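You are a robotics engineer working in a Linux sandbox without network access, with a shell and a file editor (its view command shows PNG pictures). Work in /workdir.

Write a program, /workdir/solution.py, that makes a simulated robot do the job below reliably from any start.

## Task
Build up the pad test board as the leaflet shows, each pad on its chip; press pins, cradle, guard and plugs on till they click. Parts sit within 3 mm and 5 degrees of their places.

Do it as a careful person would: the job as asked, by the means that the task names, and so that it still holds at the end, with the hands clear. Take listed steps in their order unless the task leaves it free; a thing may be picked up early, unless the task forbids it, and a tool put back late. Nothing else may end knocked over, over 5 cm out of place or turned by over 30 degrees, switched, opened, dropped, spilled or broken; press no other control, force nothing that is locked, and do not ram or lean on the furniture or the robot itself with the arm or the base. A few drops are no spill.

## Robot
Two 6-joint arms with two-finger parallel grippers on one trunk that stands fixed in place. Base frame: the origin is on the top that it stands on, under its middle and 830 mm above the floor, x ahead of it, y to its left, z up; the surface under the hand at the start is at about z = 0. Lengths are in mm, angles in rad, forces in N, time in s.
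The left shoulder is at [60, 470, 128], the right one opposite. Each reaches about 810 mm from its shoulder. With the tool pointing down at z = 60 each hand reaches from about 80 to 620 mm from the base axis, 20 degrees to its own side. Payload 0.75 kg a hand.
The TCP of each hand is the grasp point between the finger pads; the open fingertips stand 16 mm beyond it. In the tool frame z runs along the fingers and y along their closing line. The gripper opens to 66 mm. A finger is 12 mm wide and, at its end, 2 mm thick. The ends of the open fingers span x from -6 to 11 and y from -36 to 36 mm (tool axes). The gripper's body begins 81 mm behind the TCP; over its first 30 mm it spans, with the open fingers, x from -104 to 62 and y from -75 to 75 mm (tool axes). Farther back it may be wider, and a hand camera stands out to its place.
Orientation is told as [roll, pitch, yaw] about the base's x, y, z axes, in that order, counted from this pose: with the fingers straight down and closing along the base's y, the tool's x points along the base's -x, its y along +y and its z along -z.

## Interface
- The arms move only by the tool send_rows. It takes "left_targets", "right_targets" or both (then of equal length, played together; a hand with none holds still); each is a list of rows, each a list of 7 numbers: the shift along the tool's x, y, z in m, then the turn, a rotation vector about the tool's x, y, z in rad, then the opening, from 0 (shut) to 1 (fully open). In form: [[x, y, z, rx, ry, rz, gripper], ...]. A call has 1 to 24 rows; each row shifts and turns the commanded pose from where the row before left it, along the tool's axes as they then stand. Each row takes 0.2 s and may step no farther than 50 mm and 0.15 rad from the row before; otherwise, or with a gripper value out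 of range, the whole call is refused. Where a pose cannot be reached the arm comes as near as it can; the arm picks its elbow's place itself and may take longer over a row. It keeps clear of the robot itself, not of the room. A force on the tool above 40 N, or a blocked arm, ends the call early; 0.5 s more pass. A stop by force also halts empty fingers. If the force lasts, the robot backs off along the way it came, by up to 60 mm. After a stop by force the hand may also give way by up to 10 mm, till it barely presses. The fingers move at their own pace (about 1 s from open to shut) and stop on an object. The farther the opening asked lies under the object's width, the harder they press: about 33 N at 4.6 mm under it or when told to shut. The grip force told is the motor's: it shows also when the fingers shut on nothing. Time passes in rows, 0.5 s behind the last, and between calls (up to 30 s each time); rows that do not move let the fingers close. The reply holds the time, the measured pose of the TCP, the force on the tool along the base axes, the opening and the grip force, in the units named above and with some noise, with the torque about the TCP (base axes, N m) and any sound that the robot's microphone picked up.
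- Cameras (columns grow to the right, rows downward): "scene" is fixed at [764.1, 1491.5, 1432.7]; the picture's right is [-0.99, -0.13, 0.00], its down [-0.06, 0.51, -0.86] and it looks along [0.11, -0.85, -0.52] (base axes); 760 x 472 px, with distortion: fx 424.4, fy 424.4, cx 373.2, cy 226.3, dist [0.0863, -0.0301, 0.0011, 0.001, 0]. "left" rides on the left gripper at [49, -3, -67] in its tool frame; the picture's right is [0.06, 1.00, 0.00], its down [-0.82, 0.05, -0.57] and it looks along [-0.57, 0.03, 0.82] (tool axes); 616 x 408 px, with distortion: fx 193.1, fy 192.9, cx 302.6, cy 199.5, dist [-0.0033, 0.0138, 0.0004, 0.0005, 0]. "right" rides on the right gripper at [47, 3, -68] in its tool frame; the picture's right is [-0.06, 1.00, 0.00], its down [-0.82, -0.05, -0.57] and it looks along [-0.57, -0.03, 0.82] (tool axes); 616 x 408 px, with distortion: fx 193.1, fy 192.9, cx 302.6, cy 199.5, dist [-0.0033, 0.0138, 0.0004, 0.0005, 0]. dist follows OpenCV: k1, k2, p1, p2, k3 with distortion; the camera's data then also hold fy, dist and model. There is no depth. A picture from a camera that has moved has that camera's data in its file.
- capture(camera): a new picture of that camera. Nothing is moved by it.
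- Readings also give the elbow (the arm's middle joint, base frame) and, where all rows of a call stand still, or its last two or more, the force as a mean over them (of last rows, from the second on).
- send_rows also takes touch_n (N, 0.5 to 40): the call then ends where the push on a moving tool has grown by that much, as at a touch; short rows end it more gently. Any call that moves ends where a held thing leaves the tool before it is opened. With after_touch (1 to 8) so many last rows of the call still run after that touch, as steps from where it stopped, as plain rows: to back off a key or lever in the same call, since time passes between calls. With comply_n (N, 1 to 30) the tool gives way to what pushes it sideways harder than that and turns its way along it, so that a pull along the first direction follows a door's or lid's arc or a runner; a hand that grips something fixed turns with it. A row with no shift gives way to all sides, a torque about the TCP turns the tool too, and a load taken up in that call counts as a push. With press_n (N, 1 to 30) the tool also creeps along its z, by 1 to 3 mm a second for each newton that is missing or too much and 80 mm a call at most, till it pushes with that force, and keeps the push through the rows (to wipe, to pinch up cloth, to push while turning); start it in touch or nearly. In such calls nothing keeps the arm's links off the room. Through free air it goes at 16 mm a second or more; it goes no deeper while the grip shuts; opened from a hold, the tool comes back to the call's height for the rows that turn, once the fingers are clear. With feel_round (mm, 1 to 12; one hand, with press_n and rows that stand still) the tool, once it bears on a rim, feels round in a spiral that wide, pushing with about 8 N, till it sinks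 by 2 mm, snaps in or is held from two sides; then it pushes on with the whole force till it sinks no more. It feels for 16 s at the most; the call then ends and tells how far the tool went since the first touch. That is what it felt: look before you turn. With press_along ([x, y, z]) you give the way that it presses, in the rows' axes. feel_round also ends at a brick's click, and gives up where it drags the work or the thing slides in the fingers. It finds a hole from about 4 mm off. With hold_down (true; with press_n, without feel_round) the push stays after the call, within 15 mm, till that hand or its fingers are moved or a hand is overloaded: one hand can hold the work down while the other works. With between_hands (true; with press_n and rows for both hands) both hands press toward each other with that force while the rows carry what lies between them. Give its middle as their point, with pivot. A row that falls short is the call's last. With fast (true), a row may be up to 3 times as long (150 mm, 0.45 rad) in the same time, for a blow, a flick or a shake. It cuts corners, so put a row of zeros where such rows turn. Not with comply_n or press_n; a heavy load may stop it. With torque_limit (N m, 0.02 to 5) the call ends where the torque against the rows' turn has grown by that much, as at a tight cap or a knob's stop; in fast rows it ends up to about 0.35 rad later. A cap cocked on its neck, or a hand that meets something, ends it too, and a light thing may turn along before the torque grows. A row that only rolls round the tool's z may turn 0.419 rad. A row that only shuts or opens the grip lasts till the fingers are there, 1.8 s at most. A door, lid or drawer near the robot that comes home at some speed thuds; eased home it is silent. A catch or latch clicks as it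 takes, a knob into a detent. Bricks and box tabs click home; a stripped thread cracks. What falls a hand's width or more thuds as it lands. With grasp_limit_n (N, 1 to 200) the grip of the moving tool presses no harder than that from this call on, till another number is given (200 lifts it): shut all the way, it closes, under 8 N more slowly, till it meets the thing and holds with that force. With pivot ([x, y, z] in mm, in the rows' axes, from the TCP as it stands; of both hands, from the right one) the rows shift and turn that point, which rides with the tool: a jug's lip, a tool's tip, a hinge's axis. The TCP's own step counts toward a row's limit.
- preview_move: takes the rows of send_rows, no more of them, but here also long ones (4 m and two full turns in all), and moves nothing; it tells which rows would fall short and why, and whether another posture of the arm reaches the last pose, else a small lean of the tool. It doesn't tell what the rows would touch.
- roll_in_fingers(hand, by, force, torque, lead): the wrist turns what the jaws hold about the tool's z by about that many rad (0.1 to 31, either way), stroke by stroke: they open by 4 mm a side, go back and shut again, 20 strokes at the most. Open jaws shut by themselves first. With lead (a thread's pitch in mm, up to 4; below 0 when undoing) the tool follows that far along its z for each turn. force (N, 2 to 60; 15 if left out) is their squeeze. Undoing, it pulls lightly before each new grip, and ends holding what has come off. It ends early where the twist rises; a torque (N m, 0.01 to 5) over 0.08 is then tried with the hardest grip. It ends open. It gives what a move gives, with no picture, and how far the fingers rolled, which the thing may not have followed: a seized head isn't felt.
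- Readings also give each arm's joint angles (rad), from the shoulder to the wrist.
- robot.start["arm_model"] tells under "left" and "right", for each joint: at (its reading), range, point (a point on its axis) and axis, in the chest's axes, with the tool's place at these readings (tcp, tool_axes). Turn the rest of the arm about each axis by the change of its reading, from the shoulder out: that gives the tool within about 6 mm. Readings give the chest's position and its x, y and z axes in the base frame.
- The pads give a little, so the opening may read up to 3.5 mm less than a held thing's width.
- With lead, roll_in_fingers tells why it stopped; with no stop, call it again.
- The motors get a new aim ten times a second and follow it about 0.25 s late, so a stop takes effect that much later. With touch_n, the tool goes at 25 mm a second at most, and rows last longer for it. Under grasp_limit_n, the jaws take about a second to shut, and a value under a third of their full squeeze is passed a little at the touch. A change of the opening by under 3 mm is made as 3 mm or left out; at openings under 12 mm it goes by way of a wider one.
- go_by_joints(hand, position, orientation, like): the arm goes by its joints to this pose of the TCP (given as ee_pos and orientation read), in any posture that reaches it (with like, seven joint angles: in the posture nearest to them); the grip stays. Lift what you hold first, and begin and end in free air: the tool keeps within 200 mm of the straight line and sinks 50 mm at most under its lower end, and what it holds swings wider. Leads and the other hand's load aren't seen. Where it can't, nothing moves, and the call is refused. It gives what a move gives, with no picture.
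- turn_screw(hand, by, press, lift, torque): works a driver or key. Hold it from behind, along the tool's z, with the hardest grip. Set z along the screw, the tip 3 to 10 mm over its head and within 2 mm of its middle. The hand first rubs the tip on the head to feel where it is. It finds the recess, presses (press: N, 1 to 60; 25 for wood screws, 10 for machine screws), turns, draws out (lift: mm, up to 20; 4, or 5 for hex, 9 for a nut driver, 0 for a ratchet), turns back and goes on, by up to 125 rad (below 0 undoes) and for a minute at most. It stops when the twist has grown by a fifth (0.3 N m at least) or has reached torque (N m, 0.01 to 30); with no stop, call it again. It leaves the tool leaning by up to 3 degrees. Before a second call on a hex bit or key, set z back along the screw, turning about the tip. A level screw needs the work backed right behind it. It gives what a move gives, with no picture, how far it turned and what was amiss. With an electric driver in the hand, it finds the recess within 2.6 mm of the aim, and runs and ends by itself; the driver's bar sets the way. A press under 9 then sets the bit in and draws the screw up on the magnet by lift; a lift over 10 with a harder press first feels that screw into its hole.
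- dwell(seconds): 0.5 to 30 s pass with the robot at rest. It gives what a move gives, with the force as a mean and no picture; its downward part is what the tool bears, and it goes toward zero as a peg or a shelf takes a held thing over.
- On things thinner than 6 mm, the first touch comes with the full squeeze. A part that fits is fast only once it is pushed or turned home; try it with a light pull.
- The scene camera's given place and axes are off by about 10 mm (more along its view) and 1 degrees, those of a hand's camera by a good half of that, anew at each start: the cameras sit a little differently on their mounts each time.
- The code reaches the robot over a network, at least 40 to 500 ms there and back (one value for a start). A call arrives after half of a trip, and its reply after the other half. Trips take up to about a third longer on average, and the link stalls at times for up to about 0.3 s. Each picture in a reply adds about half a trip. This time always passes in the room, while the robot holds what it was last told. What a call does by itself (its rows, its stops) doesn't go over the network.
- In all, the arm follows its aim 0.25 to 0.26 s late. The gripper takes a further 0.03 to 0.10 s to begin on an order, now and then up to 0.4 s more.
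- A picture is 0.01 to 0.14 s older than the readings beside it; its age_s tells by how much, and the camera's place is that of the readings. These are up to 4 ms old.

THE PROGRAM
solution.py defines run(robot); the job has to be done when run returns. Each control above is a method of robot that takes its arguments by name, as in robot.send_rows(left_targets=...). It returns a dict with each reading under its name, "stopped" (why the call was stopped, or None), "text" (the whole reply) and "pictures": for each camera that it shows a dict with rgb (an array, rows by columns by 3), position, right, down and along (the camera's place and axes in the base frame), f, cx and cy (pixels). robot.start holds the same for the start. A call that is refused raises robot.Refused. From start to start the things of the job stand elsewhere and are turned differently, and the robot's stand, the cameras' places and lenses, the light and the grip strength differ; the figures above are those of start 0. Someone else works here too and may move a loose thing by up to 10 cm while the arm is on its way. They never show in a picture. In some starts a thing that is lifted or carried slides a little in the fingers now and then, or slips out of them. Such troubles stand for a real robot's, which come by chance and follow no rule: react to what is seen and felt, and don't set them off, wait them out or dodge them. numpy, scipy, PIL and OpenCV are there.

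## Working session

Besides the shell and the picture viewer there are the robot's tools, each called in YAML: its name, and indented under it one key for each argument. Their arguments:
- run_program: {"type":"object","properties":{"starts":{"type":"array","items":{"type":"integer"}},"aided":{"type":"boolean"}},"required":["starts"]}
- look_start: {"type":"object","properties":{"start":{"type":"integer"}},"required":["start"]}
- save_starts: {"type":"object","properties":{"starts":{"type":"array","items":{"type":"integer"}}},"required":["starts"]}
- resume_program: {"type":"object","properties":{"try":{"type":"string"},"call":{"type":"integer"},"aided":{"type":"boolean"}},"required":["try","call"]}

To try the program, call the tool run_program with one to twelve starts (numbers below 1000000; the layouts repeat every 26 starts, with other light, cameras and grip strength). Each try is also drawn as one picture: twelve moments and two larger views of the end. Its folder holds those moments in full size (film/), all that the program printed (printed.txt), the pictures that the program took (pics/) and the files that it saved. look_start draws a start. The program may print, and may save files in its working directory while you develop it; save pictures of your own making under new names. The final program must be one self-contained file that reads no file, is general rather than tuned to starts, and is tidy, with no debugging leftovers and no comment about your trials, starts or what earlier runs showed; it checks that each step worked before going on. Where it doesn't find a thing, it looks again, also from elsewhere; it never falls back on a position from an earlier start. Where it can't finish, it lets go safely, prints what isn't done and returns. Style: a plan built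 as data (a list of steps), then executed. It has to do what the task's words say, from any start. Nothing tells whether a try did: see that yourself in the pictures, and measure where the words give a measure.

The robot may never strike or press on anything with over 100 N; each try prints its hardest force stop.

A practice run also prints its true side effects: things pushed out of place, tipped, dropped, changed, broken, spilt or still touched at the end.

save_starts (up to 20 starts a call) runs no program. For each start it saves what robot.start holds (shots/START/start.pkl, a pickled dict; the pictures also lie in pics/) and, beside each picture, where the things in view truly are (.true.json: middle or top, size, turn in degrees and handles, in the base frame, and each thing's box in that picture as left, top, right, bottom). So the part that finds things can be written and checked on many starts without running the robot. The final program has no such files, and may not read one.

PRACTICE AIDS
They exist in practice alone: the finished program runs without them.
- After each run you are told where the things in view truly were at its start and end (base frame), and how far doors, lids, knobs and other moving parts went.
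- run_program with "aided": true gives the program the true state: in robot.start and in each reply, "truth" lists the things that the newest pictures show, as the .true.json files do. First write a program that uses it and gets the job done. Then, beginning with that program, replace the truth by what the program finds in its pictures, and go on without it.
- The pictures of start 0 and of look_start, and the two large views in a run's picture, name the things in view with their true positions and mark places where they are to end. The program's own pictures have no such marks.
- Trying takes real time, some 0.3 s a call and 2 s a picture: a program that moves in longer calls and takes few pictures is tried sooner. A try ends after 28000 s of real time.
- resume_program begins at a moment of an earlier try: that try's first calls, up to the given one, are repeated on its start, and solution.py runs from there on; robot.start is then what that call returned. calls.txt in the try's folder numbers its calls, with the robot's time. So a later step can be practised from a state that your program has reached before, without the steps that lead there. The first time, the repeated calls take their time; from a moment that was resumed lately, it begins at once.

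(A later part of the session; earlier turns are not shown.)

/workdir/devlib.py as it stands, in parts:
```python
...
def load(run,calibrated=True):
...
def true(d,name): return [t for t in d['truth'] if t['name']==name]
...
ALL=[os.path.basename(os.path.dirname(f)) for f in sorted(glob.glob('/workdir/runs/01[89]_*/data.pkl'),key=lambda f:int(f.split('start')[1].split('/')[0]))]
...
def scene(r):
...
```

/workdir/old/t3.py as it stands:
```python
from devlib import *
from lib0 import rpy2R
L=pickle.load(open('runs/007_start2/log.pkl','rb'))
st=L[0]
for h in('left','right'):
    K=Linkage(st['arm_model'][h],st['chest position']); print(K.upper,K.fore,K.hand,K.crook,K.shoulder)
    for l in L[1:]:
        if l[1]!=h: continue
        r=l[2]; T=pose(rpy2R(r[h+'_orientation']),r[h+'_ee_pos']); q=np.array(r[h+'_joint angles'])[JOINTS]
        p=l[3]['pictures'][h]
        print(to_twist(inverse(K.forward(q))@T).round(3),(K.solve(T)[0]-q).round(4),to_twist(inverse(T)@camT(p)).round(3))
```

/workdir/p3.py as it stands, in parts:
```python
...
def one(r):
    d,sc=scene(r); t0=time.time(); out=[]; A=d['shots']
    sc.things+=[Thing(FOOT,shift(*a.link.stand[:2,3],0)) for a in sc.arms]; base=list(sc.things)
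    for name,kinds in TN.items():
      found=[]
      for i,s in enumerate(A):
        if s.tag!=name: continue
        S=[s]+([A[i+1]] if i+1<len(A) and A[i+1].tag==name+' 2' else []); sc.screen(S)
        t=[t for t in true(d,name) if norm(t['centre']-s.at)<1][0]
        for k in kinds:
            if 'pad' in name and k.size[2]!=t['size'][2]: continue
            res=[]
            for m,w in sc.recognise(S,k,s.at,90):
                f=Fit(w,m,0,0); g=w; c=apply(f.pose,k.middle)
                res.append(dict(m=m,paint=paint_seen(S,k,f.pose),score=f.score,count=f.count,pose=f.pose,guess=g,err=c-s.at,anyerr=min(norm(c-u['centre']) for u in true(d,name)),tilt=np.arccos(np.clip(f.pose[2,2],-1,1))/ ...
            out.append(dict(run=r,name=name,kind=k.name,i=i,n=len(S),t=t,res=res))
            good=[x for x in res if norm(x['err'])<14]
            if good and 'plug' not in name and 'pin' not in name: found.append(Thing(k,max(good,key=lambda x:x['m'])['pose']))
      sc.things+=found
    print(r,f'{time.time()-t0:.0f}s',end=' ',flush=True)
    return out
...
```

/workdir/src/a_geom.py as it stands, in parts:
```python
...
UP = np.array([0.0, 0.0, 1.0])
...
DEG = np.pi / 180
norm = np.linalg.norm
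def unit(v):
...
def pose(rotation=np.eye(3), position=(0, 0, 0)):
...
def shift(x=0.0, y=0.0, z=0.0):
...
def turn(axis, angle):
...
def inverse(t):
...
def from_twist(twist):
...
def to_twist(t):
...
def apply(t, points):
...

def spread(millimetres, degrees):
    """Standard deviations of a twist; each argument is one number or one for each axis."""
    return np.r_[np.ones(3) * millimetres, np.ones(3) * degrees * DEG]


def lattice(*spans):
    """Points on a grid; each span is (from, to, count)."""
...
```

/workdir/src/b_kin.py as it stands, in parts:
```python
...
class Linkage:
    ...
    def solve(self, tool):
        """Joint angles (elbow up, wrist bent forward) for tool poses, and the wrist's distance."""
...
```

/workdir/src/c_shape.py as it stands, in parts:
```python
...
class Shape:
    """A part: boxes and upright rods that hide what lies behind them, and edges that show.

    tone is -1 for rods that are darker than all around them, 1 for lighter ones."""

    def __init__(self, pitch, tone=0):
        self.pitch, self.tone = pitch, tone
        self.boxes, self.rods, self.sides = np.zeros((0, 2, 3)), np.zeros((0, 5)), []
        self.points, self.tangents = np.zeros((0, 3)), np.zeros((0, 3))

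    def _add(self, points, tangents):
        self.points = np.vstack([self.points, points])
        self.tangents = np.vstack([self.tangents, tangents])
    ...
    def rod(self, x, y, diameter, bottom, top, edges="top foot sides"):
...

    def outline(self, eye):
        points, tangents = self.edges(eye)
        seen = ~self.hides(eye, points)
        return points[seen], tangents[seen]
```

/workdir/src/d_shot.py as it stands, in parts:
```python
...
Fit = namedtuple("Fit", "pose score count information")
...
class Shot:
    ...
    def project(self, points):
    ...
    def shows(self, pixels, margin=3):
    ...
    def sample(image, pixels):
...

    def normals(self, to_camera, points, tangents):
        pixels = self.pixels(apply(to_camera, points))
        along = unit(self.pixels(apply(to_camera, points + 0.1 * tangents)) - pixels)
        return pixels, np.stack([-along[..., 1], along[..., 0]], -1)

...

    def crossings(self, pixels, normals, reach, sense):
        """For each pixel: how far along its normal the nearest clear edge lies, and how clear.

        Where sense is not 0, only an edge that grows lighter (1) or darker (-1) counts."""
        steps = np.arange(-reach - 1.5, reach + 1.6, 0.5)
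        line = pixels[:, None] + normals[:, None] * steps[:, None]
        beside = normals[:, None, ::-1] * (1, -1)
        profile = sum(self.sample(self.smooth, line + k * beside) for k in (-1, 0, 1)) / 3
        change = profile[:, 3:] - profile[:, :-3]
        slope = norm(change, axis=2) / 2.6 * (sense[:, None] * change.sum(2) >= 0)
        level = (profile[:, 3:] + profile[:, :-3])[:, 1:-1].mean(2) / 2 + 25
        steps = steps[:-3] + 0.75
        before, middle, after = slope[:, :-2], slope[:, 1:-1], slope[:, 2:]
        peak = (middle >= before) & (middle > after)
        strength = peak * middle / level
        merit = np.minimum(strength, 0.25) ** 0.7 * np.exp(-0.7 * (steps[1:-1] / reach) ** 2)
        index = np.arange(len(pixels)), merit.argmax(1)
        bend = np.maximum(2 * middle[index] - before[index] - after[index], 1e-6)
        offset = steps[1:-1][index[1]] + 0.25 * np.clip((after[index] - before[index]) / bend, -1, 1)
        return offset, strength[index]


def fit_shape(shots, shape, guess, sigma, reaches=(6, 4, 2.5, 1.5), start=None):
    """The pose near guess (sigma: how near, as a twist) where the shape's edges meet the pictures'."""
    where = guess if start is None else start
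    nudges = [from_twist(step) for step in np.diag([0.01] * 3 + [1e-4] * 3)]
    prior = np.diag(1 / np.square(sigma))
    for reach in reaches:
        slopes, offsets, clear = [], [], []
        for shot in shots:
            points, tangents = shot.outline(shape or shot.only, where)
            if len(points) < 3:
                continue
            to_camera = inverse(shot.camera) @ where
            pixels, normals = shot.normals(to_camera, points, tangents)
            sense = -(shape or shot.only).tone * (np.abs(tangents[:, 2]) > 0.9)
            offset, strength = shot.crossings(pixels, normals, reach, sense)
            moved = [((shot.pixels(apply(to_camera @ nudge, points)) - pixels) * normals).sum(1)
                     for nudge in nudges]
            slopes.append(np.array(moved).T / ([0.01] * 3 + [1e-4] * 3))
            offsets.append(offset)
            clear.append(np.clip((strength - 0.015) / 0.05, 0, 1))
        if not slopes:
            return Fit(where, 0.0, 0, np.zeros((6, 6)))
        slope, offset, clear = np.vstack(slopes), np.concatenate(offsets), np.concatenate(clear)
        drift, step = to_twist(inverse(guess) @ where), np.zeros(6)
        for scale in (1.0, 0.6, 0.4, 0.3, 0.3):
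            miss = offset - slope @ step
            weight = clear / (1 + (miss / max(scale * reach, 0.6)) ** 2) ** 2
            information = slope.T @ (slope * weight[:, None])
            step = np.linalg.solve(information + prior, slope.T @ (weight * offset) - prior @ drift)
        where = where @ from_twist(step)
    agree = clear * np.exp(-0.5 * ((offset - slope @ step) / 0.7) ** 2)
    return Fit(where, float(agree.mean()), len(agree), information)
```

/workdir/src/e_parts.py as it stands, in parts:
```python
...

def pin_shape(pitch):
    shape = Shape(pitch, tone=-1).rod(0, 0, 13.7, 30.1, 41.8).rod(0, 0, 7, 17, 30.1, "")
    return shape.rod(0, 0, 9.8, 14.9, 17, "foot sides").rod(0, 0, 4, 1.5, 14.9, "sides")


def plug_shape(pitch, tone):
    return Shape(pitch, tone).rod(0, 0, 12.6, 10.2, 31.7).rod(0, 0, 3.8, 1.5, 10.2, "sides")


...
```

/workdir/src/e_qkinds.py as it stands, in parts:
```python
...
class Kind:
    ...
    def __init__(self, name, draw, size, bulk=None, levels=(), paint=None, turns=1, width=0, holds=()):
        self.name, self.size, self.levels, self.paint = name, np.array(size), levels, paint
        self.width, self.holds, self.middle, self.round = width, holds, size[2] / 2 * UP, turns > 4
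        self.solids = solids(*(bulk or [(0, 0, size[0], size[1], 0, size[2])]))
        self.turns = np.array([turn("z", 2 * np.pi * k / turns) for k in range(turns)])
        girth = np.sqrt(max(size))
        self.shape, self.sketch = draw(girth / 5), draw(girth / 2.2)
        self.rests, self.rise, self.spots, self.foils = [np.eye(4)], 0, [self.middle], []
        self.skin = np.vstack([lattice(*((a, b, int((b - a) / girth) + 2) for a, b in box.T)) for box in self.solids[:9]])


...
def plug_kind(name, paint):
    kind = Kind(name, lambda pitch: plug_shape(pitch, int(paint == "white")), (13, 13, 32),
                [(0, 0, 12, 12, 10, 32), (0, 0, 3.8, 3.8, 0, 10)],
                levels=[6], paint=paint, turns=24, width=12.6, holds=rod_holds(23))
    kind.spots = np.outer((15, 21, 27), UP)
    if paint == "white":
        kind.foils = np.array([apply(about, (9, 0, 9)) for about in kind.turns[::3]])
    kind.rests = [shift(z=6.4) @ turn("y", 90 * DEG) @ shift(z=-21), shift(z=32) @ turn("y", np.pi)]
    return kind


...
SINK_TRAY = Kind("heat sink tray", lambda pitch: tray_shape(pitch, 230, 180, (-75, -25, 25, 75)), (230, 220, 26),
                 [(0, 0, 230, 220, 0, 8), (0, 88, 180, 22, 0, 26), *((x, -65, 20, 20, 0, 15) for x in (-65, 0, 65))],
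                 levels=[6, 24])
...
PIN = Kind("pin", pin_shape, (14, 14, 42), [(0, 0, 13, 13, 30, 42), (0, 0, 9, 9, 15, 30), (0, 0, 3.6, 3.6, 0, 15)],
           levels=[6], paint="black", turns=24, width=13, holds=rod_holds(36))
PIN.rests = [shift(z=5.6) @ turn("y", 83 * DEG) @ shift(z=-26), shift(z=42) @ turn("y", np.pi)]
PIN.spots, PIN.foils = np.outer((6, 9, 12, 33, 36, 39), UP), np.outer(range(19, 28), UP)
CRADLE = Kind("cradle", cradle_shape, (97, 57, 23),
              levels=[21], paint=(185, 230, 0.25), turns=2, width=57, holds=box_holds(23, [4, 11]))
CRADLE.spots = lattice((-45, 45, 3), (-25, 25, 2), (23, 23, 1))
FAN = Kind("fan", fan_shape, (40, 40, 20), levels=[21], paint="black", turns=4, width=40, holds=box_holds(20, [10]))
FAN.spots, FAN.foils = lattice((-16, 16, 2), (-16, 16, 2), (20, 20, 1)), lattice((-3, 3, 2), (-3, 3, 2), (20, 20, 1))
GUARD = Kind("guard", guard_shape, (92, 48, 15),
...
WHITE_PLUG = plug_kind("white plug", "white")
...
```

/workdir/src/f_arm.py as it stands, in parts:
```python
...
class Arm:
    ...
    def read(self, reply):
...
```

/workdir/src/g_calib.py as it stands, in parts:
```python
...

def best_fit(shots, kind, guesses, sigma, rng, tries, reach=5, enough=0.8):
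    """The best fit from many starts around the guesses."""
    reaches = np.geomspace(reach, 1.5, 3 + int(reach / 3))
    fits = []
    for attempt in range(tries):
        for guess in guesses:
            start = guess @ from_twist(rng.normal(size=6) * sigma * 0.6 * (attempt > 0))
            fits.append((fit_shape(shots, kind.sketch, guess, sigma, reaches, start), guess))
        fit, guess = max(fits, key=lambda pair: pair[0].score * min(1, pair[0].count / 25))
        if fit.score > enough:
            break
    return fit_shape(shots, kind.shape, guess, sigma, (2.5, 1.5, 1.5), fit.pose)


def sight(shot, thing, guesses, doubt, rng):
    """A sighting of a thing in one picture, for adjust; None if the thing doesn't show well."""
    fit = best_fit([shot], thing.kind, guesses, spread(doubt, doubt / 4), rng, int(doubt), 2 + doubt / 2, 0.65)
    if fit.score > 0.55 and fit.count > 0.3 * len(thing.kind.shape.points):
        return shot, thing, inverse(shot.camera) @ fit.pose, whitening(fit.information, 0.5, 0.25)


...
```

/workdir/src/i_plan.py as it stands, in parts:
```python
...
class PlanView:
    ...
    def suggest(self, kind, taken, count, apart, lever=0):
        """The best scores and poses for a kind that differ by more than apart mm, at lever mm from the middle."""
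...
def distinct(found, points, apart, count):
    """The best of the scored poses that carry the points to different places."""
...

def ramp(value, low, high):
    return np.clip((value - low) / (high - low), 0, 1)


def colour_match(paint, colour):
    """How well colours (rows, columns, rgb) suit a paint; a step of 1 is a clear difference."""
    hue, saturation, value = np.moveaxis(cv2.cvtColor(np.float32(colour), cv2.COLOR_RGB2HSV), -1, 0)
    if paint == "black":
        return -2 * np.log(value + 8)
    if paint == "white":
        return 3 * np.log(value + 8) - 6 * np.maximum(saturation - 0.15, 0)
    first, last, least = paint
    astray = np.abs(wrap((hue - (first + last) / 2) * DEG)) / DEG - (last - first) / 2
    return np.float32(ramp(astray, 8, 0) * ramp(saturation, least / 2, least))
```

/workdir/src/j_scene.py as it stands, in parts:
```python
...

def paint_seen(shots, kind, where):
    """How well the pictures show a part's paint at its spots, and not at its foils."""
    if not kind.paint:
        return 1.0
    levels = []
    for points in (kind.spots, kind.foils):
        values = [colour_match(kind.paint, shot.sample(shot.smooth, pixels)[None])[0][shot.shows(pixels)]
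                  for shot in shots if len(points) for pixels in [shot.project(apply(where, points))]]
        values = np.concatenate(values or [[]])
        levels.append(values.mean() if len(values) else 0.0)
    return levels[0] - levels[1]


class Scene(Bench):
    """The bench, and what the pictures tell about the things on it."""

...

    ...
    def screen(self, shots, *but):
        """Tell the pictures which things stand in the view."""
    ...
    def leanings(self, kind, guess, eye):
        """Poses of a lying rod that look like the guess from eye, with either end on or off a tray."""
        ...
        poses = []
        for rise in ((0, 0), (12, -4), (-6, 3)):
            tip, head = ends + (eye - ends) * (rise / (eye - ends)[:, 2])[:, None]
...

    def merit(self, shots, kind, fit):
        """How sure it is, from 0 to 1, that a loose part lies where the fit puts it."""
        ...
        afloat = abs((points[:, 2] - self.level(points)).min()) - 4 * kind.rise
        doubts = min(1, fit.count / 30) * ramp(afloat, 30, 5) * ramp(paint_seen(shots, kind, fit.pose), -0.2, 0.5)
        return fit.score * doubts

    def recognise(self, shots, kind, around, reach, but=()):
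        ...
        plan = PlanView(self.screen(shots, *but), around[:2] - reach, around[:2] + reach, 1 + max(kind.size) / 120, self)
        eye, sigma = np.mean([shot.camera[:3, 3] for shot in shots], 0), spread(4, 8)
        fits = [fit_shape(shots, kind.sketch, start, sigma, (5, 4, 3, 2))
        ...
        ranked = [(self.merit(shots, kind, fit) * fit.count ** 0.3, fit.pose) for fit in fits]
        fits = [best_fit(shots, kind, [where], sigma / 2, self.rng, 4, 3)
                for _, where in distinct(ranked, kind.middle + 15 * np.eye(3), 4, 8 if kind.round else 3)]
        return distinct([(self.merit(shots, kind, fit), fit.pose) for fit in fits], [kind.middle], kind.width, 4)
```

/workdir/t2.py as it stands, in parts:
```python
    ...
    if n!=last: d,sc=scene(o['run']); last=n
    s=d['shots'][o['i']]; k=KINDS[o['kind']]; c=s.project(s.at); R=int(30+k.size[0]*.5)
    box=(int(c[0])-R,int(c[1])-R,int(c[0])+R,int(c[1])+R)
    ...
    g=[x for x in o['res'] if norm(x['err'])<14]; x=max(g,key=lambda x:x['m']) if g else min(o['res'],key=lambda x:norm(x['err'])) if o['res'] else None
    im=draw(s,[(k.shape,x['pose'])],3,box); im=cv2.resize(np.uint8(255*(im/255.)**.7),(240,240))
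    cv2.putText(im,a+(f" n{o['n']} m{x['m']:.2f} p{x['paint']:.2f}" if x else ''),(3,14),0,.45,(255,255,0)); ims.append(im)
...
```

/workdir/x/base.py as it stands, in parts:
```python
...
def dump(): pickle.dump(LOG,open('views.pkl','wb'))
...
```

View /workdir/v/a.png

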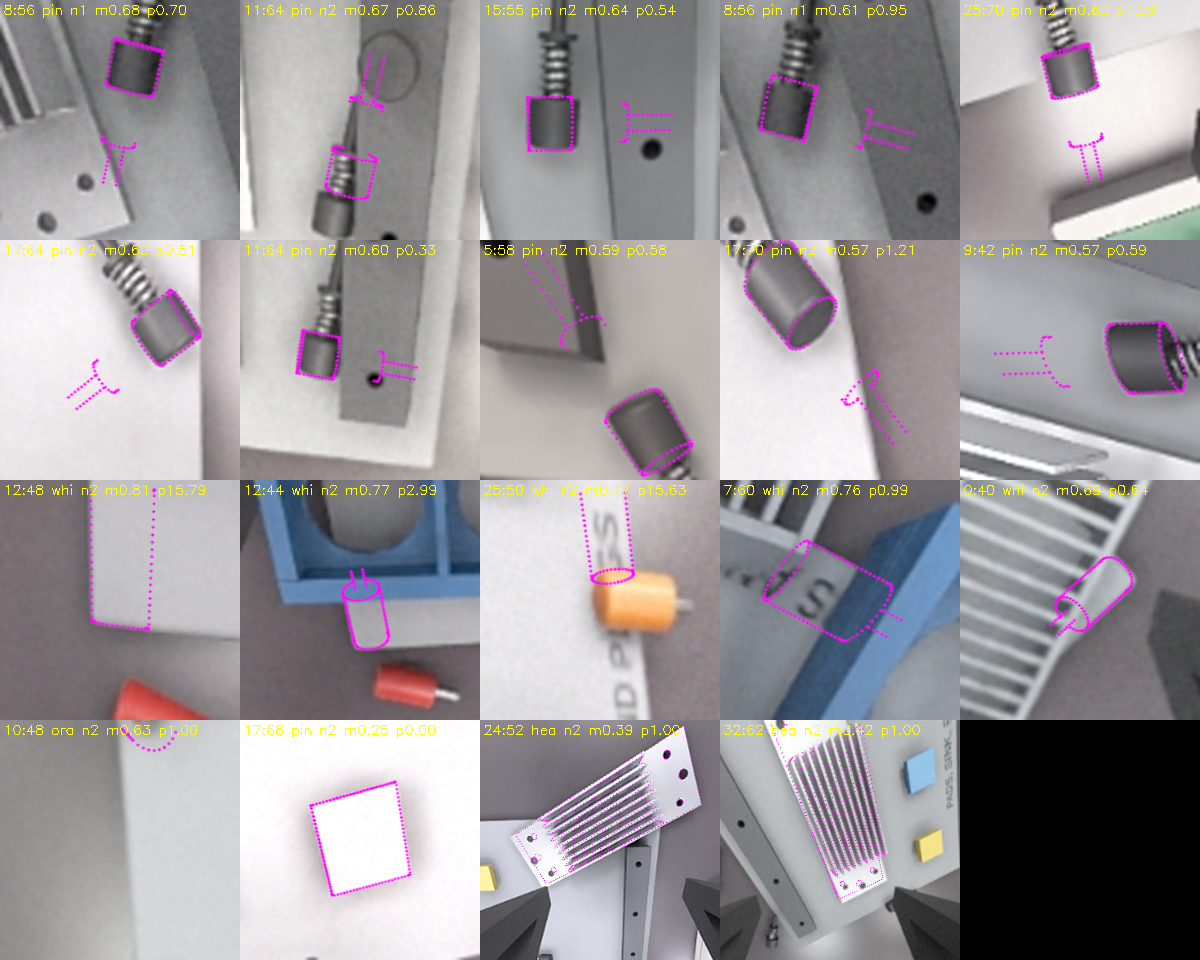

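```bash
cd /workdir; python - <<'E'
s=open('src/c_shape.py').read()
s=s.replace("tone=0):","tone=0, waist=-1):").replace("self.pitch, self.tone = pitch, tone","self.pitch, self.tone, self.waist = pitch, tone, waist").replace('''1 for lighter ones."""''','''1 for lighter ones.
    What lies below the waist has to fit as well as what lies above it."""''')
open('src/c_shape.py','w').write(s)
s=open('src/e_parts.py').read()
s=s.replace("tone=-1)","tone=-1, waist=20)").replace("Shape(pitch, tone)","Shape(pitch, tone, waist=10)")
open('src/e_parts.py','w').write(s)
s=open('src/d_shot.py').read()
s=s.replace("slopes, offsets, clear = [], [], []","slopes, offsets, clear, below = [], [], [], []")
s=s.replace('''            points, tangents = shot.outline(shape or shot.only, where)
''','''            drawn = shape or shot.only
            points, tangents = shot.outline(drawn, where)
''').replace("-(shape or shot.only).tone","-drawn.tone").replace("            offsets.append(offset)\n","            offsets.append(offset)\n            below.append(points[:, 2] < drawn.waist)\n")
s=s.replace('''    return Fit(where, float(agree.mean()), len(agree), information)''','''    below, score = np.concatenate(below), agree.mean()
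    if drawn.waist > 0:
        score = np.sqrt(np.prod([(agree[half].sum() + 0.5) / (half.sum() + 1) for half in (below, ~below)]))
    return Fit(where, float(score), len(agree), information)''')
open('src/d_shot.py','w').write(s)
s=open('src/i_plan.py').read()
s=s.replace('''    return np.float32(ramp(astray, 8, 0) * ramp(saturation, least / 2, least))''','''    washed_out = (least < 0.15) * 0.4 * ramp(np.min(colour, -1), 235, 250)
    return np.float32(np.maximum(ramp(astray, 8, 0) * ramp(saturation, least / 2, least), washed_out))''')
open('src/i_plan.py','w').write(s)
s=open('src/j_scene.py').read()
i=s.index("def paint_seen"); j=s.index("class Scene")
s=s[:i]+'''def paint_seen(shots, kind, where):
    """How well the pictures show a part's paint at each group of its spots, and not at its foils."""
    def level(points):
        values = [colour_match(kind.paint, shot.sample(shot.smooth, pixels)[None])[0][shot.shows(pixels)]
                  for shot in shots for pixels in [shot.project(apply(where, points))]]
        return np.concatenate(values).mean() if any(map(len, values)) else np.nan

    if not kind.paint:
        return 1.0
    return np.nan_to_num(np.min([level(group) for group in kind.spots]) - sum(map(level, kind.foils)))


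'''+s[j:]
s=s.replace('''        doubts = min(1, fit.count / 30) * ramp(afloat, 30, 5) * ramp(paint_seen(shots, kind, fit.pose), -0.2, 0.5)
        return fit.score * doubts''','''        framed = max(shot.shows(shot.project(points)).mean() for shot in shots)
        return (fit.score * min(1, fit.count / 30) * ramp(afloat, 30, 5) * ramp(framed, 0.4, 0.85)
                * ramp(paint_seen(shots, kind, fit.pose), -0.2, 0.4))''')
s=s.replace("best_fit(shots, kind, [where], sigma / 2, self.rng, 4, 3)","best_fit(shots, kind, [where], sigma * (0.6 if kind.round else 1.3), self.rng, 5 if kind.round else 15, 3, 0.7)")
s=s.replace("for fit in fits], [kind.middle], kind.width, 4)","for fit in fits], [kind.head], 0.8 * kind.width, 4)")
open('src/j_scene.py','w').write(s)
s=open('src/e_qkinds.py').read()
s=s.replace("[np.eye(4)], 0, [self.middle], []","[np.eye(4)], 0, [[self.middle]], []\n        self.head = (size[2] - 8) * UP if self.round else self.middle")
s=s.replace("kind.spots = np.outer((15, 21, 27), UP)","kind.spots = [np.outer((15, 21, 27), UP)]").replace("kind.foils = np.array([apply(about, (9, 0, 9)) for about in kind.turns[::3]])","kind.foils = [[apply(about, (9, 0, 9)) for about in kind.turns[::3]]]")
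s=s.replace("np.outer((6, 9, 12, 33, 36, 39), UP), np.outer(range(19, 28), UP)","[np.outer((5, 8, 11, 16), UP), np.outer((33, 36, 39), UP)], [np.outer(range(19, 28), UP)]")
s=s.replace("CRADLE.spots = lattice((-45, 45, 3), (-25, 25, 2), (23, 23, 1))","CRADLE.spots = [lattice((-45, 45, 3), (-25, 25, 2), (23, 23, 1))]")
s=s.replace("lattice((-16, 16, 2), (-16, 16, 2), (20, 20, 1)), lattice((-3, 3, 2), (-3, 3, 2), (20, 20, 1))","([lattice((-far, far, 2), (-far, far, 2), (20, 20, 1))] for far in (16, 3))")
open('src/e_qkinds.py','w').write(s)
s=open('p3.py').read()
s=s.replace("            res=[]\n","            if 'plug' in name and k is not WHITE_PLUG and paint_seen(S,k,shift(*s.at)@shift(z=-21))<.1 and i%3: continue\n            res=[]\n").replace("s.at,90)","s.at,70)")
open('p3.py','w').write(s)
E
time OMP_NUM_THREADS=1 python p3.py >/dev/null; echo; python t3.py
```

```text
heat sink 22 true [0.48 0.63 0.76 0.81 0.91] paint [1. 1. 1. 1. 1. 1.] false [0.4  0.5  0.58 0.6 ] ['14:46 MISS t0']
cradle 23 true [0.76 0.76 0.82 0.86 0.92] paint [0.96 1.   1.   1.   1.   1.  ] false [0. 0. 0. 0.] []
guard 23 true [0.72 0.73 0.86 0.9  0.96] paint [1. 1. 1. 1. 1. 1.] false [0. 0. 0. 0.] []
fan 46 true [0.67 0.7  0.73 0.76 0.82] paint [1.24 1.51 2.02 2.18 2.21 2.46] false [0. 0. 0. 0.] ['0:48 tilt 7/0 m0.70']
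pin 87 true [0.3  0.36 0.49 0.66 0.87] paint [0.13 0.18 0.37 0.49 0.61 1.  ] false [0.22 0.3  0.44 0.52] ['0:58 MISS t0', '1:70 tilt 74/82 m0.59', '4:57 tilt 74/82 m0.46', '7:38 tilt 109/95 m0.58', '8:54 tilt 104/83 m0.42', '8:58 tilt 113/96 m0.48', '9:38 tilt 69/83 m0.32', '9:42 tilt 85/95 m0.32', '10:55 tilt 101/82 m0.52', '10:57 tilt 80/95 m0.36', '11:54 tilt 84/96 m0.50', '11:64 MISS t0', '13:38 tilt 70/83 m0.41', '13:68 tilt 82/105 m0.37', '19:48 tilt 72/82 m0.47', '21:58 MISS t0', '32:54 tilt 71/91 m0.34', '32:58 tilt 87/95 m0.46', '42:64 MISS t0']
pink pad 23 true [0.72 0.75 0.87 0.89 0.95] paint [0.4  0.54 1.   1.   1.   1.  ] false [0.46 0.64 0.77 0.81] ['10:69 tilt 10/0 m0.89']
blue pad 23 true [0.78 0.8  0.83 0.85 0.92] paint [1. 1. 1. 1. 1. 1.] false [0.28 0.28 0.28 0.28] []
yellow pad 23 true [0.83 0.84 0.86 0.88 0.93] paint [1. 1. 1. 1. 1. 1.] false [0. 0. 0. 0.] ['11:56 tilt 11/0 m0.86']
red plug 34 true [0.19 0.21 0.24 0.57 0.86] paint [0. 0. 0. 1. 1. 1.] false [0.16 0.18 0.2  0.21] ['9:46 tilt 78/90 m0.63', '13:52 tilt 82/90 m0.78', '19:54 tilt 92/99 m0.75', '32:46 tilt 85/90 m0.76']
white plug 25 true [0.35 0.39 0.46 0.54 0.82] paint [0.24 0.62 1.22 1.4  1.58 3.42] false [0.39 0.44 0.53 0.66] ['4:49 tilt 97/90 m0.61', '12:38 tilt 97/90 m0.62', '15:48 tilt 64/90 m0.64', '19:66 tilt 78/90 m0.72']
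orange plug 32 true [0.13 0.19 0.25 0.63 0.82] paint [0. 0. 0. 1. 1. 1.] false [0.16 0.18 0.21 0.25] ['4:40 tilt 118/90 m0.63', '9:44 tilt 84/90 m0.68', '14:66 tilt 84/90 m0.68', '32:48 tilt 120/99 m0.64']
real	6m9.080s
user	11m55.233s
sys	0m0.799s
```

```bash
cd /workdir; sed -i 's/R=int(30+k.size\[0\]\*.5)/R=int(32+k.size[0]*.5)/; s/(im\/255.)\*\*.7/(im\/im.max())**.7/' t2.py; OMP_NUM_THREADS=1 python t2.py 8:54 9:38 10:55 13:38 19:48 4:57 7:38 32:54 9:42 8:58 9:46:red 15:48:whi 4:40:ora 32:48:ora 4:49:whi
```

```text
(no output)
```

View /workdir/v/a.png

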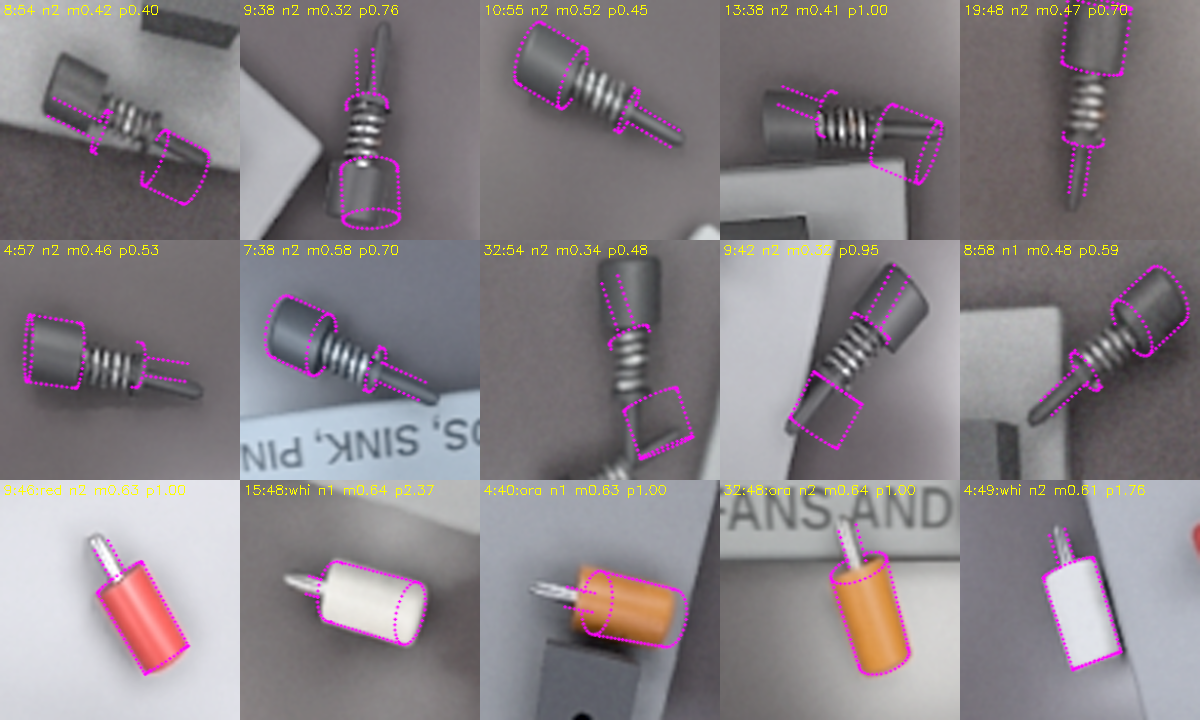

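```bash
cd /workdir; python - <<'E'
s=open('src/d_shot.py').read()
i=s.index("    def crossings")
s=s[:i]+'''    def profiles(self, shape, where, steps):
        """For each edge point that shows: its height on the part, how it moves across its edge
        with a twist of the part, and the picture's contrast at each of the steps across."""
        points, tangents = self.outline(shape, where)
        if len(points) < 3:
            return np.zeros(0), np.zeros((0, 6)), np.zeros((0, len(steps)))
        to_camera = inverse(self.camera) @ where
        pixels = self.pixels(apply(to_camera, points))
        moves = np.stack([self.pixels(apply(to_camera, points + 0.01 * axis)) - pixels for axis in np.eye(3)], 1) / 0.01
        along = unit(np.einsum("ni,nij->nj", tangents, moves))
        normals = along[:, ::-1] * (-1, 1)
        slope = np.einsum("nij,nj->ni", moves, normals)
        line = pixels[:, None] + normals[:, None] * np.r_[steps - 0.75, steps[-3:] + 0.75][:, None]
        colours = sum(self.sample(self.smooth, line + k * along[:, None]) for k in (-1, 0, 1)) / 3
        change, level = colours[:, 3:] - colours[:, :-3], (colours[:, 3:] + colours[:, :-3]).mean(2) / 2
        sense = shape.tone * (np.abs(tangents[:, 2:]) > 0.9) * change.sum(2) <= 0
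        return points[:, 2], np.c_[slope, np.cross(points, slope)], norm(change, axis=2) * sense / 2.6 / (level + 25)


def gather(shots, shape, where, reach):
    """The edge profiles of a part in all the pictures, and the steps (pixels) at which they were taken."""
    steps = np.arange(-reach - 0.5, reach + 0.6, 0.5)
    return steps, *map(np.concatenate, zip(*(shot.profiles(shape or shot.only, where, steps) for shot in shots)))


def agreement(shape, heights, marks):
    """The mean of the marks (..., points), taken so that both halves of a waisted shape count."""
    if not (shape and shape.waist):
        return marks.mean(-1)
    halves = np.array([heights < shape.waist, heights >= shape.waist]).T
    return np.sqrt(np.prod((marks @ halves + 0.5) / (halves.sum(0) + 1), -1))


def seek(shots, shape, guess, sigma, rng, reach):
    """The pose, among very many around the guess, at which the shape's edges lie on most contrast."""
    steps, heights, slope, contrast = gather(shots, shape, guess, reach)
    if len(slope) < 8:
        return guess
    marks = np.pad(contrast / (contrast + 0.06), ((0, 0), (1, 1)))
    twists, centre = np.zeros((1, 6)), shape.points.mean(0)
    for share in (0.8, 0.3, 0.12):
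        jitter = rng.normal(size=(1200, 6)) * sigma * share
        jitter[:, :3] -= np.cross(jitter[:, 3:], centre)
        twists = np.vstack([twists, twists[rng.integers(len(twists), size=len(jitter))] + jitter])
        columns = np.clip(2 * (twists @ slope.T - steps[0]) + 1.5, 0, len(steps) + 1).astype(int)
        twists = twists[np.argsort(-agreement(shape, heights, marks[np.arange(len(slope)), columns]))[:25]]
    moved = from_twist(twists[0])
    moved[:3, 3] += centre + np.cross(twists[0, 3:], centre) - moved[:3, :3] @ centre
    return guess @ moved


def fit_shape(shots, shape, guess, sigma, reaches=(6, 4, 2.5, 1.5), start=None):
    """The pose near guess (sigma: how near, as a twist) where the shape's edges meet the pictures'."""
    where, prior = guess if start is None else start, np.diag(1 / np.square(sigma))
    for reach in reaches:
        steps, heights, slope, contrast = gather(shots, shape, where, reach)
        if not len(slope):
            return Fit(where, 0.0, 0, np.zeros((6, 6)))
        before, middle, after = contrast[:, :-2], contrast[:, 1:-1], contrast[:, 2:]
        peaks = middle * (middle >= before) * (middle > after)
        nearness = np.exp(-0.7 * (steps[1:-1] / reach) ** 2)
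        index = np.arange(len(peaks)), (np.minimum(peaks, 0.25) ** 0.7 * nearness).argmax(1)
        bend = np.maximum(2 * middle[index] - before[index] - after[index], 1e-9)
        offset = steps[1:-1][index[1]] + 0.25 * np.clip((after[index] - before[index]) / bend, -1, 1)
        clear = ramp(peaks[index], 0.015, 0.065)
        drift, step = to_twist(inverse(guess) @ where), np.zeros(6)
        for scale in (1.0, 0.6, 0.4, 0.3, 0.3):
            weight = clear / (1 + ((offset - slope @ step) / max(scale * reach, 0.6)) ** 2) ** 2
            information = slope.T @ (slope * weight[:, None])
            step = np.linalg.solve(information + prior, slope.T @ (weight * offset) - prior @ drift)
        where = where @ from_twist(step)
    marks = clear * np.exp(-0.5 * ((offset - slope @ step) / 0.7) ** 2)
    return Fit(where, float(agreement(shape, heights, marks)), len(marks), information)
'''
i=s.index("    def normals"); j=s.index("    def outline"); s=s[:i]+s[j:]
open('src/d_shot.py','w').write(s)
s=open('src/c_shape.py').read().replace("waist=-1","waist=0"); open('src/c_shape.py','w').write(s)
s=open('src/i_plan.py').read(); i=s.index("def ramp"); j=s.index("def colour_match"); r=s[i:j]; open('src/i_plan.py','w').write(s[:i]+s[j:])
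a=open('src/a_geom.py').read(); a=a.replace('def spread',r+'def spread'); open('src/a_geom.py','w').write(a)
s=open('src/g_calib.py').read()
i=s.index("def best_fit"); j=s.index("def sight")
s=s[:i]+'''def best_fit(shots, kind, guesses, sigma, rng, tries, reach=8, enough=0.75):
    """The best fit from repeated searches around the guesses."""
    fits = []
    for _ in range(tries):
        for guess in guesses:
            start = seek(shots, kind.sketch, guess, sigma, rng, reach)
            start = seek(shots, kind.sketch, start, sigma / 3, rng, reach // 2)
            fits.append(fit_shape(shots, kind.shape, guess, 2 * sigma, (2.5, 2, 1.5), start))
        best = max(fits, key=lambda fit: fit.score * fit.count ** 0.2)
        if best.score > enough:
            break
    return best


'''+s[j:]
s=s.replace("rng, int(doubt), 2 + doubt / 2, 0.65)","rng, int(doubt / 2), 4 + doubt, 0.65)")
open('src/g_calib.py','w').write(s)
s=open('src/j_scene.py').read()
i=s.index("        eye, sigma = np.mean(")
s=s[:i]+'''        eye = np.mean([shot.camera[:3, 3] for shot in shots], 0)
        sigma = spread(4, (14, 14, 0.01) if kind.round else 5)
        fits = [best_fit(shots, kind, self.leanings(kind, guess, eye), sigma, self.rng, 1 if kind.round else 2, 12)
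                for _, guess in plan.suggest(kind, others, 12 if kind.round else 3, 9, 15)]
        return distinct([(self.merit(shots, kind, fit), fit.pose) for fit in fits], [kind.head], 0.8 * kind.width, 4)
'''
s=s.replace("((0, 0), (12, -4), (-6, 3))","((0, 0), (10, -3))")
open('src/j_scene.py','w').write(s)
E
time OMP_NUM_THREADS=1 python p3.py >/dev/null; echo; python t3.py
```

```text
heat sink 23 true [0.66 0.7  0.74 0.77 0.87] paint [1. 1. 1. 1. 1. 1.] false [0.24 0.25 0.25 0.25] []
cradle 23 true [0.69 0.76 0.79 0.84 0.89] paint [0.96 1.   1.   1.   1.   1.  ] false [0.38 0.38 0.38 0.38] []
guard 23 true [0.53 0.7  0.82 0.87 0.96] paint [1. 1. 1. 1. 1. 1.] false [0. 0. 0. 0.] []
fan 46 true [0.62 0.64 0.69 0.74 0.81] paint [1.25 1.53 2.01 2.18 2.21 2.47] false [0. 0. 0. 0.] ['0:48 tilt 7/0 m0.66']
pin 85 true [0.1  0.26 0.45 0.68 0.85] paint [-0.08  0.1   0.33  0.47  0.61  0.99] false [0.05 0.1  0.28 0.44] ['0:58 MISS t0', '1:56 tilt 88/82 m0.55', '1:70 tilt 75/82 m0.57', '2:52 tilt 90/83 m0.32', '2:54 tilt 78/83 m0.25', '5:56 MISS t76', '8:58 MISS t96', '9:38 tilt 99/83 m0.14', '9:42 tilt 90/95 m0.15', '10:55 tilt 120/82 m0.30', '10:59 tilt 90/95 m0.41', '11:64 MISS t0', '20:62 tilt 96/77 m0.47', '20:68 tilt 106/72 m0.36', '21:58 MISS t0', '23:58 tilt 77/82 m0.52', '25:64 tilt 76/64 m0.42', '32:54 tilt 110/91 m0.31', '32:58 tilt 164/95 m0.16', '42:56 tilt 97/83 m0.35', '42:64 MISS t0']
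pink pad 23 true [0.72 0.73 0.86 0.89 0.94] paint [0.4  0.54 1.   1.   1.   1.  ] false [0.27 0.58 0.91 0.99] ['10:69 tilt 10/0 m0.88']
blue pad 23 true [0.76 0.79 0.83 0.85 0.91] paint [1. 1. 1. 1. 1. 1.] false [0. 0. 0. 0.] ['2:44 tilt 11/0 m0.85', '7:42 tilt 10/0 m0.83', '21:66 tilt 9/0 m0.87', '23:68 tilt 12/0 m0.84']
yellow pad 23 true [0.81 0.82 0.86 0.88 0.93] paint [1. 1. 1. 1. 1. 1.] false [0. 0. 0. 0.] ['4:61 tilt 9/0 m0.88', '7:44 tilt 9/0 m0.81', '11:56 tilt 11/0 m0.88', '15:61 tilt 10/0 m0.89', '19:42 tilt 9/0 m0.89']
red plug 36 true [0.2  0.21 0.23 0.6  0.87] paint [0. 0. 0. 1. 1. 1.] false [0.12 0.16 0.24 0.55] ['2:60 tilt 100/90 m0.62', '23:46 tilt 95/90 m0.87', '25:50 tilt 98/90 m0.86', '42:52 tilt 98/90 m0.60']
white plug 26 true [0.18 0.26 0.44 0.53 0.84] paint [0.29 0.42 1.1  1.33 1.53 3.49] false [0.26 0.38 0.51 0.57] ['4:49 tilt 96/90 m0.65', '12:38 tilt 98/90 m0.62', '20:46 tilt 97/90 m0.84', '23:56 tilt 97/90 m0.74']
orange plug 33 true [0.15 0.18 0.24 0.64 0.82] paint [0. 0. 0. 1. 1. 1.] false [0.13 0.16 0.24 0.44] ['17:42 tilt 97/90 m0.67', '25:48 tilt 96/90 m0.65']
real	2m34.458s
user	4m55.074s
sys	0m2.507s
```

```bash
cd /workdir; OMP_NUM_THREADS=1 python t2.py 2:52 2:54 9:38 9:42 10:55 10:59 20:62 20:68 32:54 32:58 42:56 5:56 25:64 23:58 1:70
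```

```text
(no output)
```

View /workdir/v/a.png

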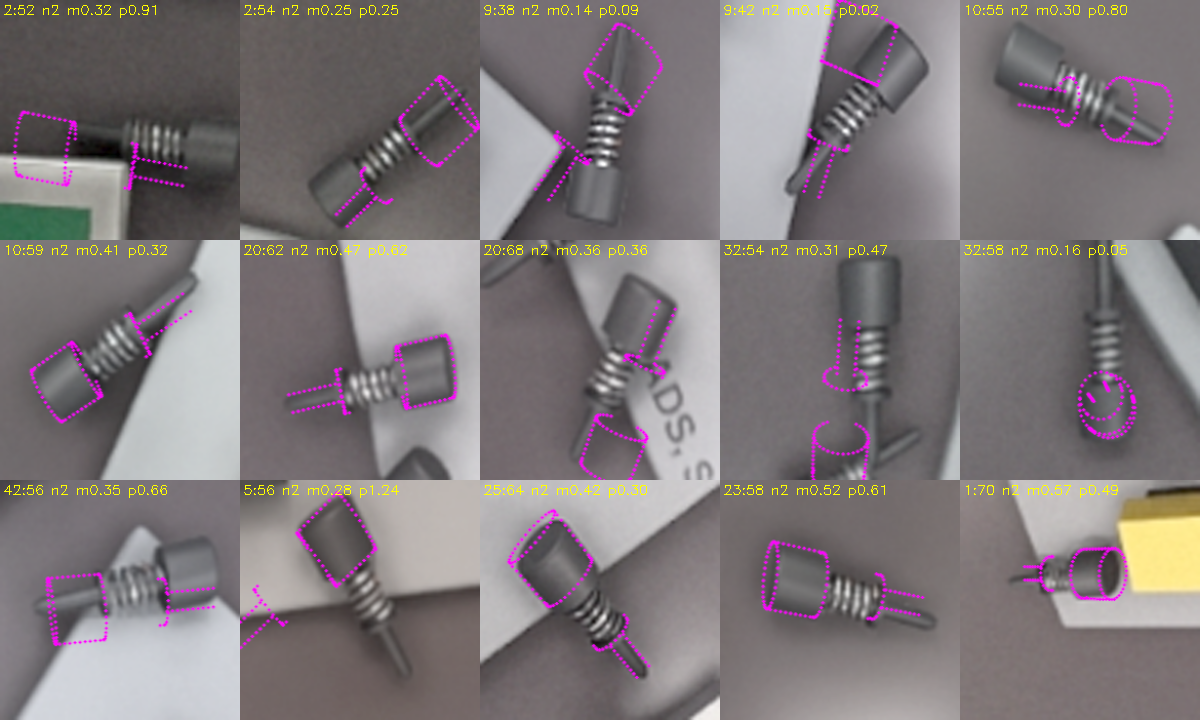

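```bash
cd /workdir; cat > p5.py <<'E'
from devlib import *
from multiprocessing import Pool
cv2.setNumThreads(1)
O=pickle.load(open('v/close.pkl','rb'))
def one(r):
    d,sc=scene(r); A=d['shots']; out=[]
    for o in O:
        if o['run']!=r or o['kind']!='pin' or o['t']['tilt']<5: continue
        S=A[o['i']:o['i']+o['n']]; at=S[0].at; sc.screen(S); best=None; off=np.zeros(3)
        tr=true(d,'heat sink board')
        if tr: off[:2]=sc.of(SINK_TRAY)[0].pose[:2,3]-tr[0]['centre'][:2]
        G=[shift(*(at+off))@turn('z',y*DEG)@turn('y',o['t']['tilt']*DEG)@shift(z=-21) for y in range(0,360,15)]
        F=[best_fit(S,PIN,[g],spread(4,(10,6,.01)),sc.rng,3,12) for g in G]
        f=max(F,key=lambda f:f.score); out.append((r,o['i'],f.pose,f.score,paint_seen(S,PIN,f.pose),np.arccos(f.pose[2,2])/DEG-o['t']['tilt'],o['res'][0]['m'] if o['res'] else 0))
    return out
if __name__=='__main__':
    Z=sum(Pool(2).map(one,ALL,1),[]); pickle.dump(Z,open('v/pins.pkl','wb'))
    print(np.percentile([z[3] for z in Z],[0,5,10,25,50,100]),np.percentile([z[4] for z in Z],[0,5,10,25,50,100]),np.percentile([abs(z[5]) for z in Z],[50,75,90,100]))
    print([(z[0][9:],z[1],round(z[3],2)) for z in Z if z[3]<.6])
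E
OMP_NUM_THREADS=1 python p5.py
```

```text
[0.42 0.49 0.51 0.57 0.72 0.86] [-1.49 -0.25 -0.    0.29  0.45  0.96] [1.1  2.02 4.11 9.14]
[('1', 54, 0.49), ('1', 56, 0.55), ('2', 52, 0.53), ('2', 54, 0.58), ('4', 38, 0.59), ('4', 57, 0.54), ('5', 56, 0.54), ('7', 46, 0.53), ('7', 52, 0.55), ('8', 58, 0.57), ('9', 38, 0.42), ('9', 42, 0.54), ('10', 55, 0.52), ('10', 59, 0.46), ('12', 52, 0.48), ('13', 66, 0.58), ('14', 54, 0.45), ('19', 48, 0.5), ('20', 54, 0.6), ('20', 62, 0.46), ('20', 68, 0.5), ('21', 56, 0.51), ('23', 58, 0.52), ('32', 54, 0.56), ('32', 56, 0.57), ('32', 58, 0.53), ('42', 56, 0.52)]
```

```bash
cd /workdir; cat > t.py <<'E'
from devlib import *
Z=pickle.load(open('v/pins.pkl','rb')); last=None; ims=[]
for r,i,w,score,paint,dt,m in [z for z in Z if z[3]<.6][:20]:
    if r!=last: d,sc=scene(r); last=r
    s=d['shots'][i]; eye=s.camera[:3,3]; ax=w[:3,2]; v=unit(eye-apply(w,PIN.middle)); side=unit(np.cross(ax,v)); z,y=np.meshgrid(np.arange(-6,49,.2),np.arange(-14,14,.2))
    im=s.sample(s.rgb.astype(np.float32),s.project(w[:3,3]+z[...,None]*ax+y[...,None]*side)); im=np.uint8(np.clip(im/np.median(im)*130,0,255)).copy()
    for a,b in(((30,6.85),(42,6.85)),((1.5,2),(15,2)),((15,4.9),(17,4.9))):
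        for k in(-1,1):
            for t in np.linspace(0,1,4): cv2.circle(im,(int((a[0]+t*(b[0]-a[0])+6)*5),int((k*a[1]+14)*5)),1,(255,0,255),-1)
    cv2.putText(im,f'{r[9:]}:{i} {score:.2f} p{paint:.2f}',(3,14),0,.45,(255,255,0)); ims.append(im)
cv2.imwrite('v/a.png',np.vstack([np.hstack(ims[i:i+5]) for i in range(0,20,5)])[...,::-1])
E
OMP_NUM_THREADS=1 python t.py
```

```text
(no output)
```

View /workdir/v/a.png

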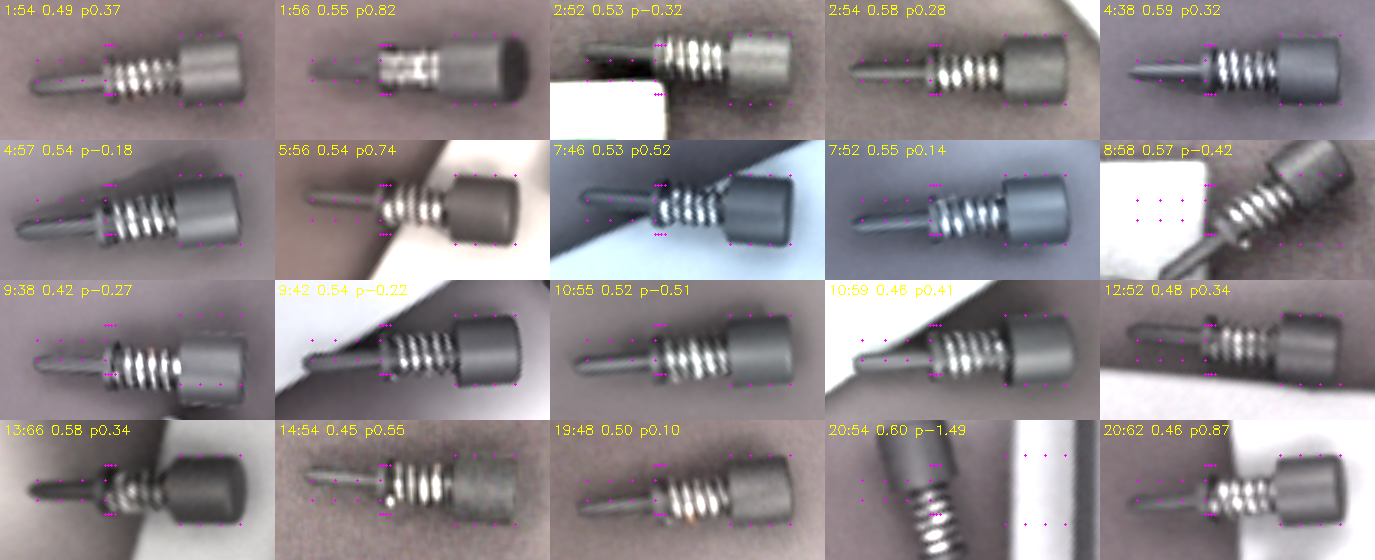

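```bash
cd /workdir; python - <<'E'
s=open('src/d_shot.py').read()
i=s.index("        line = pixels[:, None] + normals"); j=s.index("def gather")
s=s[:i]+'''        line = pixels[:, None] + normals[:, None] * (steps[0] - 1.75 + 0.5 * np.arange(len(steps) + 7))[:, None]
        colours = sum(self.sample(self.smooth, line + k * along[:, None]) for k in (-1, 0, 1)) / 3
        grey, change = colours.mean(2), colours[:, 5:-2] - colours[:, 2:-5]
        level, contrast = (grey[:, 3:-4] + grey[:, 4:-3]) / 2, norm(change, axis=2) / 2.6
        sides = np.abs(tangents[:, 2]) > 0.9
        if shape.tone == "light":
            contrast[sides] *= change[sides].sum(2) < 0
        if shape.tone == "dark rim":
            inner, outer = (np.maximum(beside - level, 0) for beside in (grey[:, :-7], grey[:, 7:]))
            contrast[sides] = VAL(inner, outer, grey[:, :-7] + grey[:, 7:] - 2 * level)[sides]
        return points[:, 2], np.c_[slope, np.cross(points, slope)], contrast / (level + 25)


VAL = lambda a, b, c: np.maximum(c, 0) / 2


'''+s[j:]
open('src/d_shot.py','w').write(s)
s=open('src/c_shape.py').read().replace("tone=0","tone=None").replace("tone is -1 for rods that are darker than all around them, 1 for lighter ones.",'tone tells how the sides of its rods show: "light" against all around them, or as a "dark rim".'); open('src/c_shape.py','w').write(s)
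s=open('src/e_qkinds.py').read().replace('int(paint == "white")','"light" if paint == "white" else None'); open('src/e_qkinds.py','w').write(s)
s=open('src/e_parts.py').read()
i=s.index("def pin_shape"); j=s.index("def plug_shape")
s=s[:i]+'''def pin_shape(pitch):
    shape = Shape(pitch, "dark rim", waist=29).rod(0, 0, 12.6, 30.1, 41.8).rod(0, 0, 7.2, 17.5, 28.5, "sides")
    return shape.rod(0, 0, 9, 14.9, 17, "").rod(0, 0, 3.2, 1.5, 14.5, "sides")


'''+s[j:]
open('src/e_parts.py','w').write(s)
E
OMP_NUM_THREADS=1 python p5.py; sed -i 's/\[z for z in Z if z\[3\]<.6\]\[:20\]/sorted(Z,key=lambda z:z[3])[:20]/' t.py;  OMP_NUM_THREADS=1 python t.py
```

```text
[0.54 0.59 0.6  0.63 0.67 0.81] [-0.82  0.15  0.18  0.34  0.48  1.04] [ 1.23  2.3   4.27 10.47]
[('0', 56, 0.59), ('2', 52, 0.54), ('9', 42, 0.59), ('10', 38, 0.58), ('13', 66, 0.57), ('13', 68, 0.59), ('20', 66, 0.56), ('25', 68, 0.6), ('32', 58, 0.6)]
```

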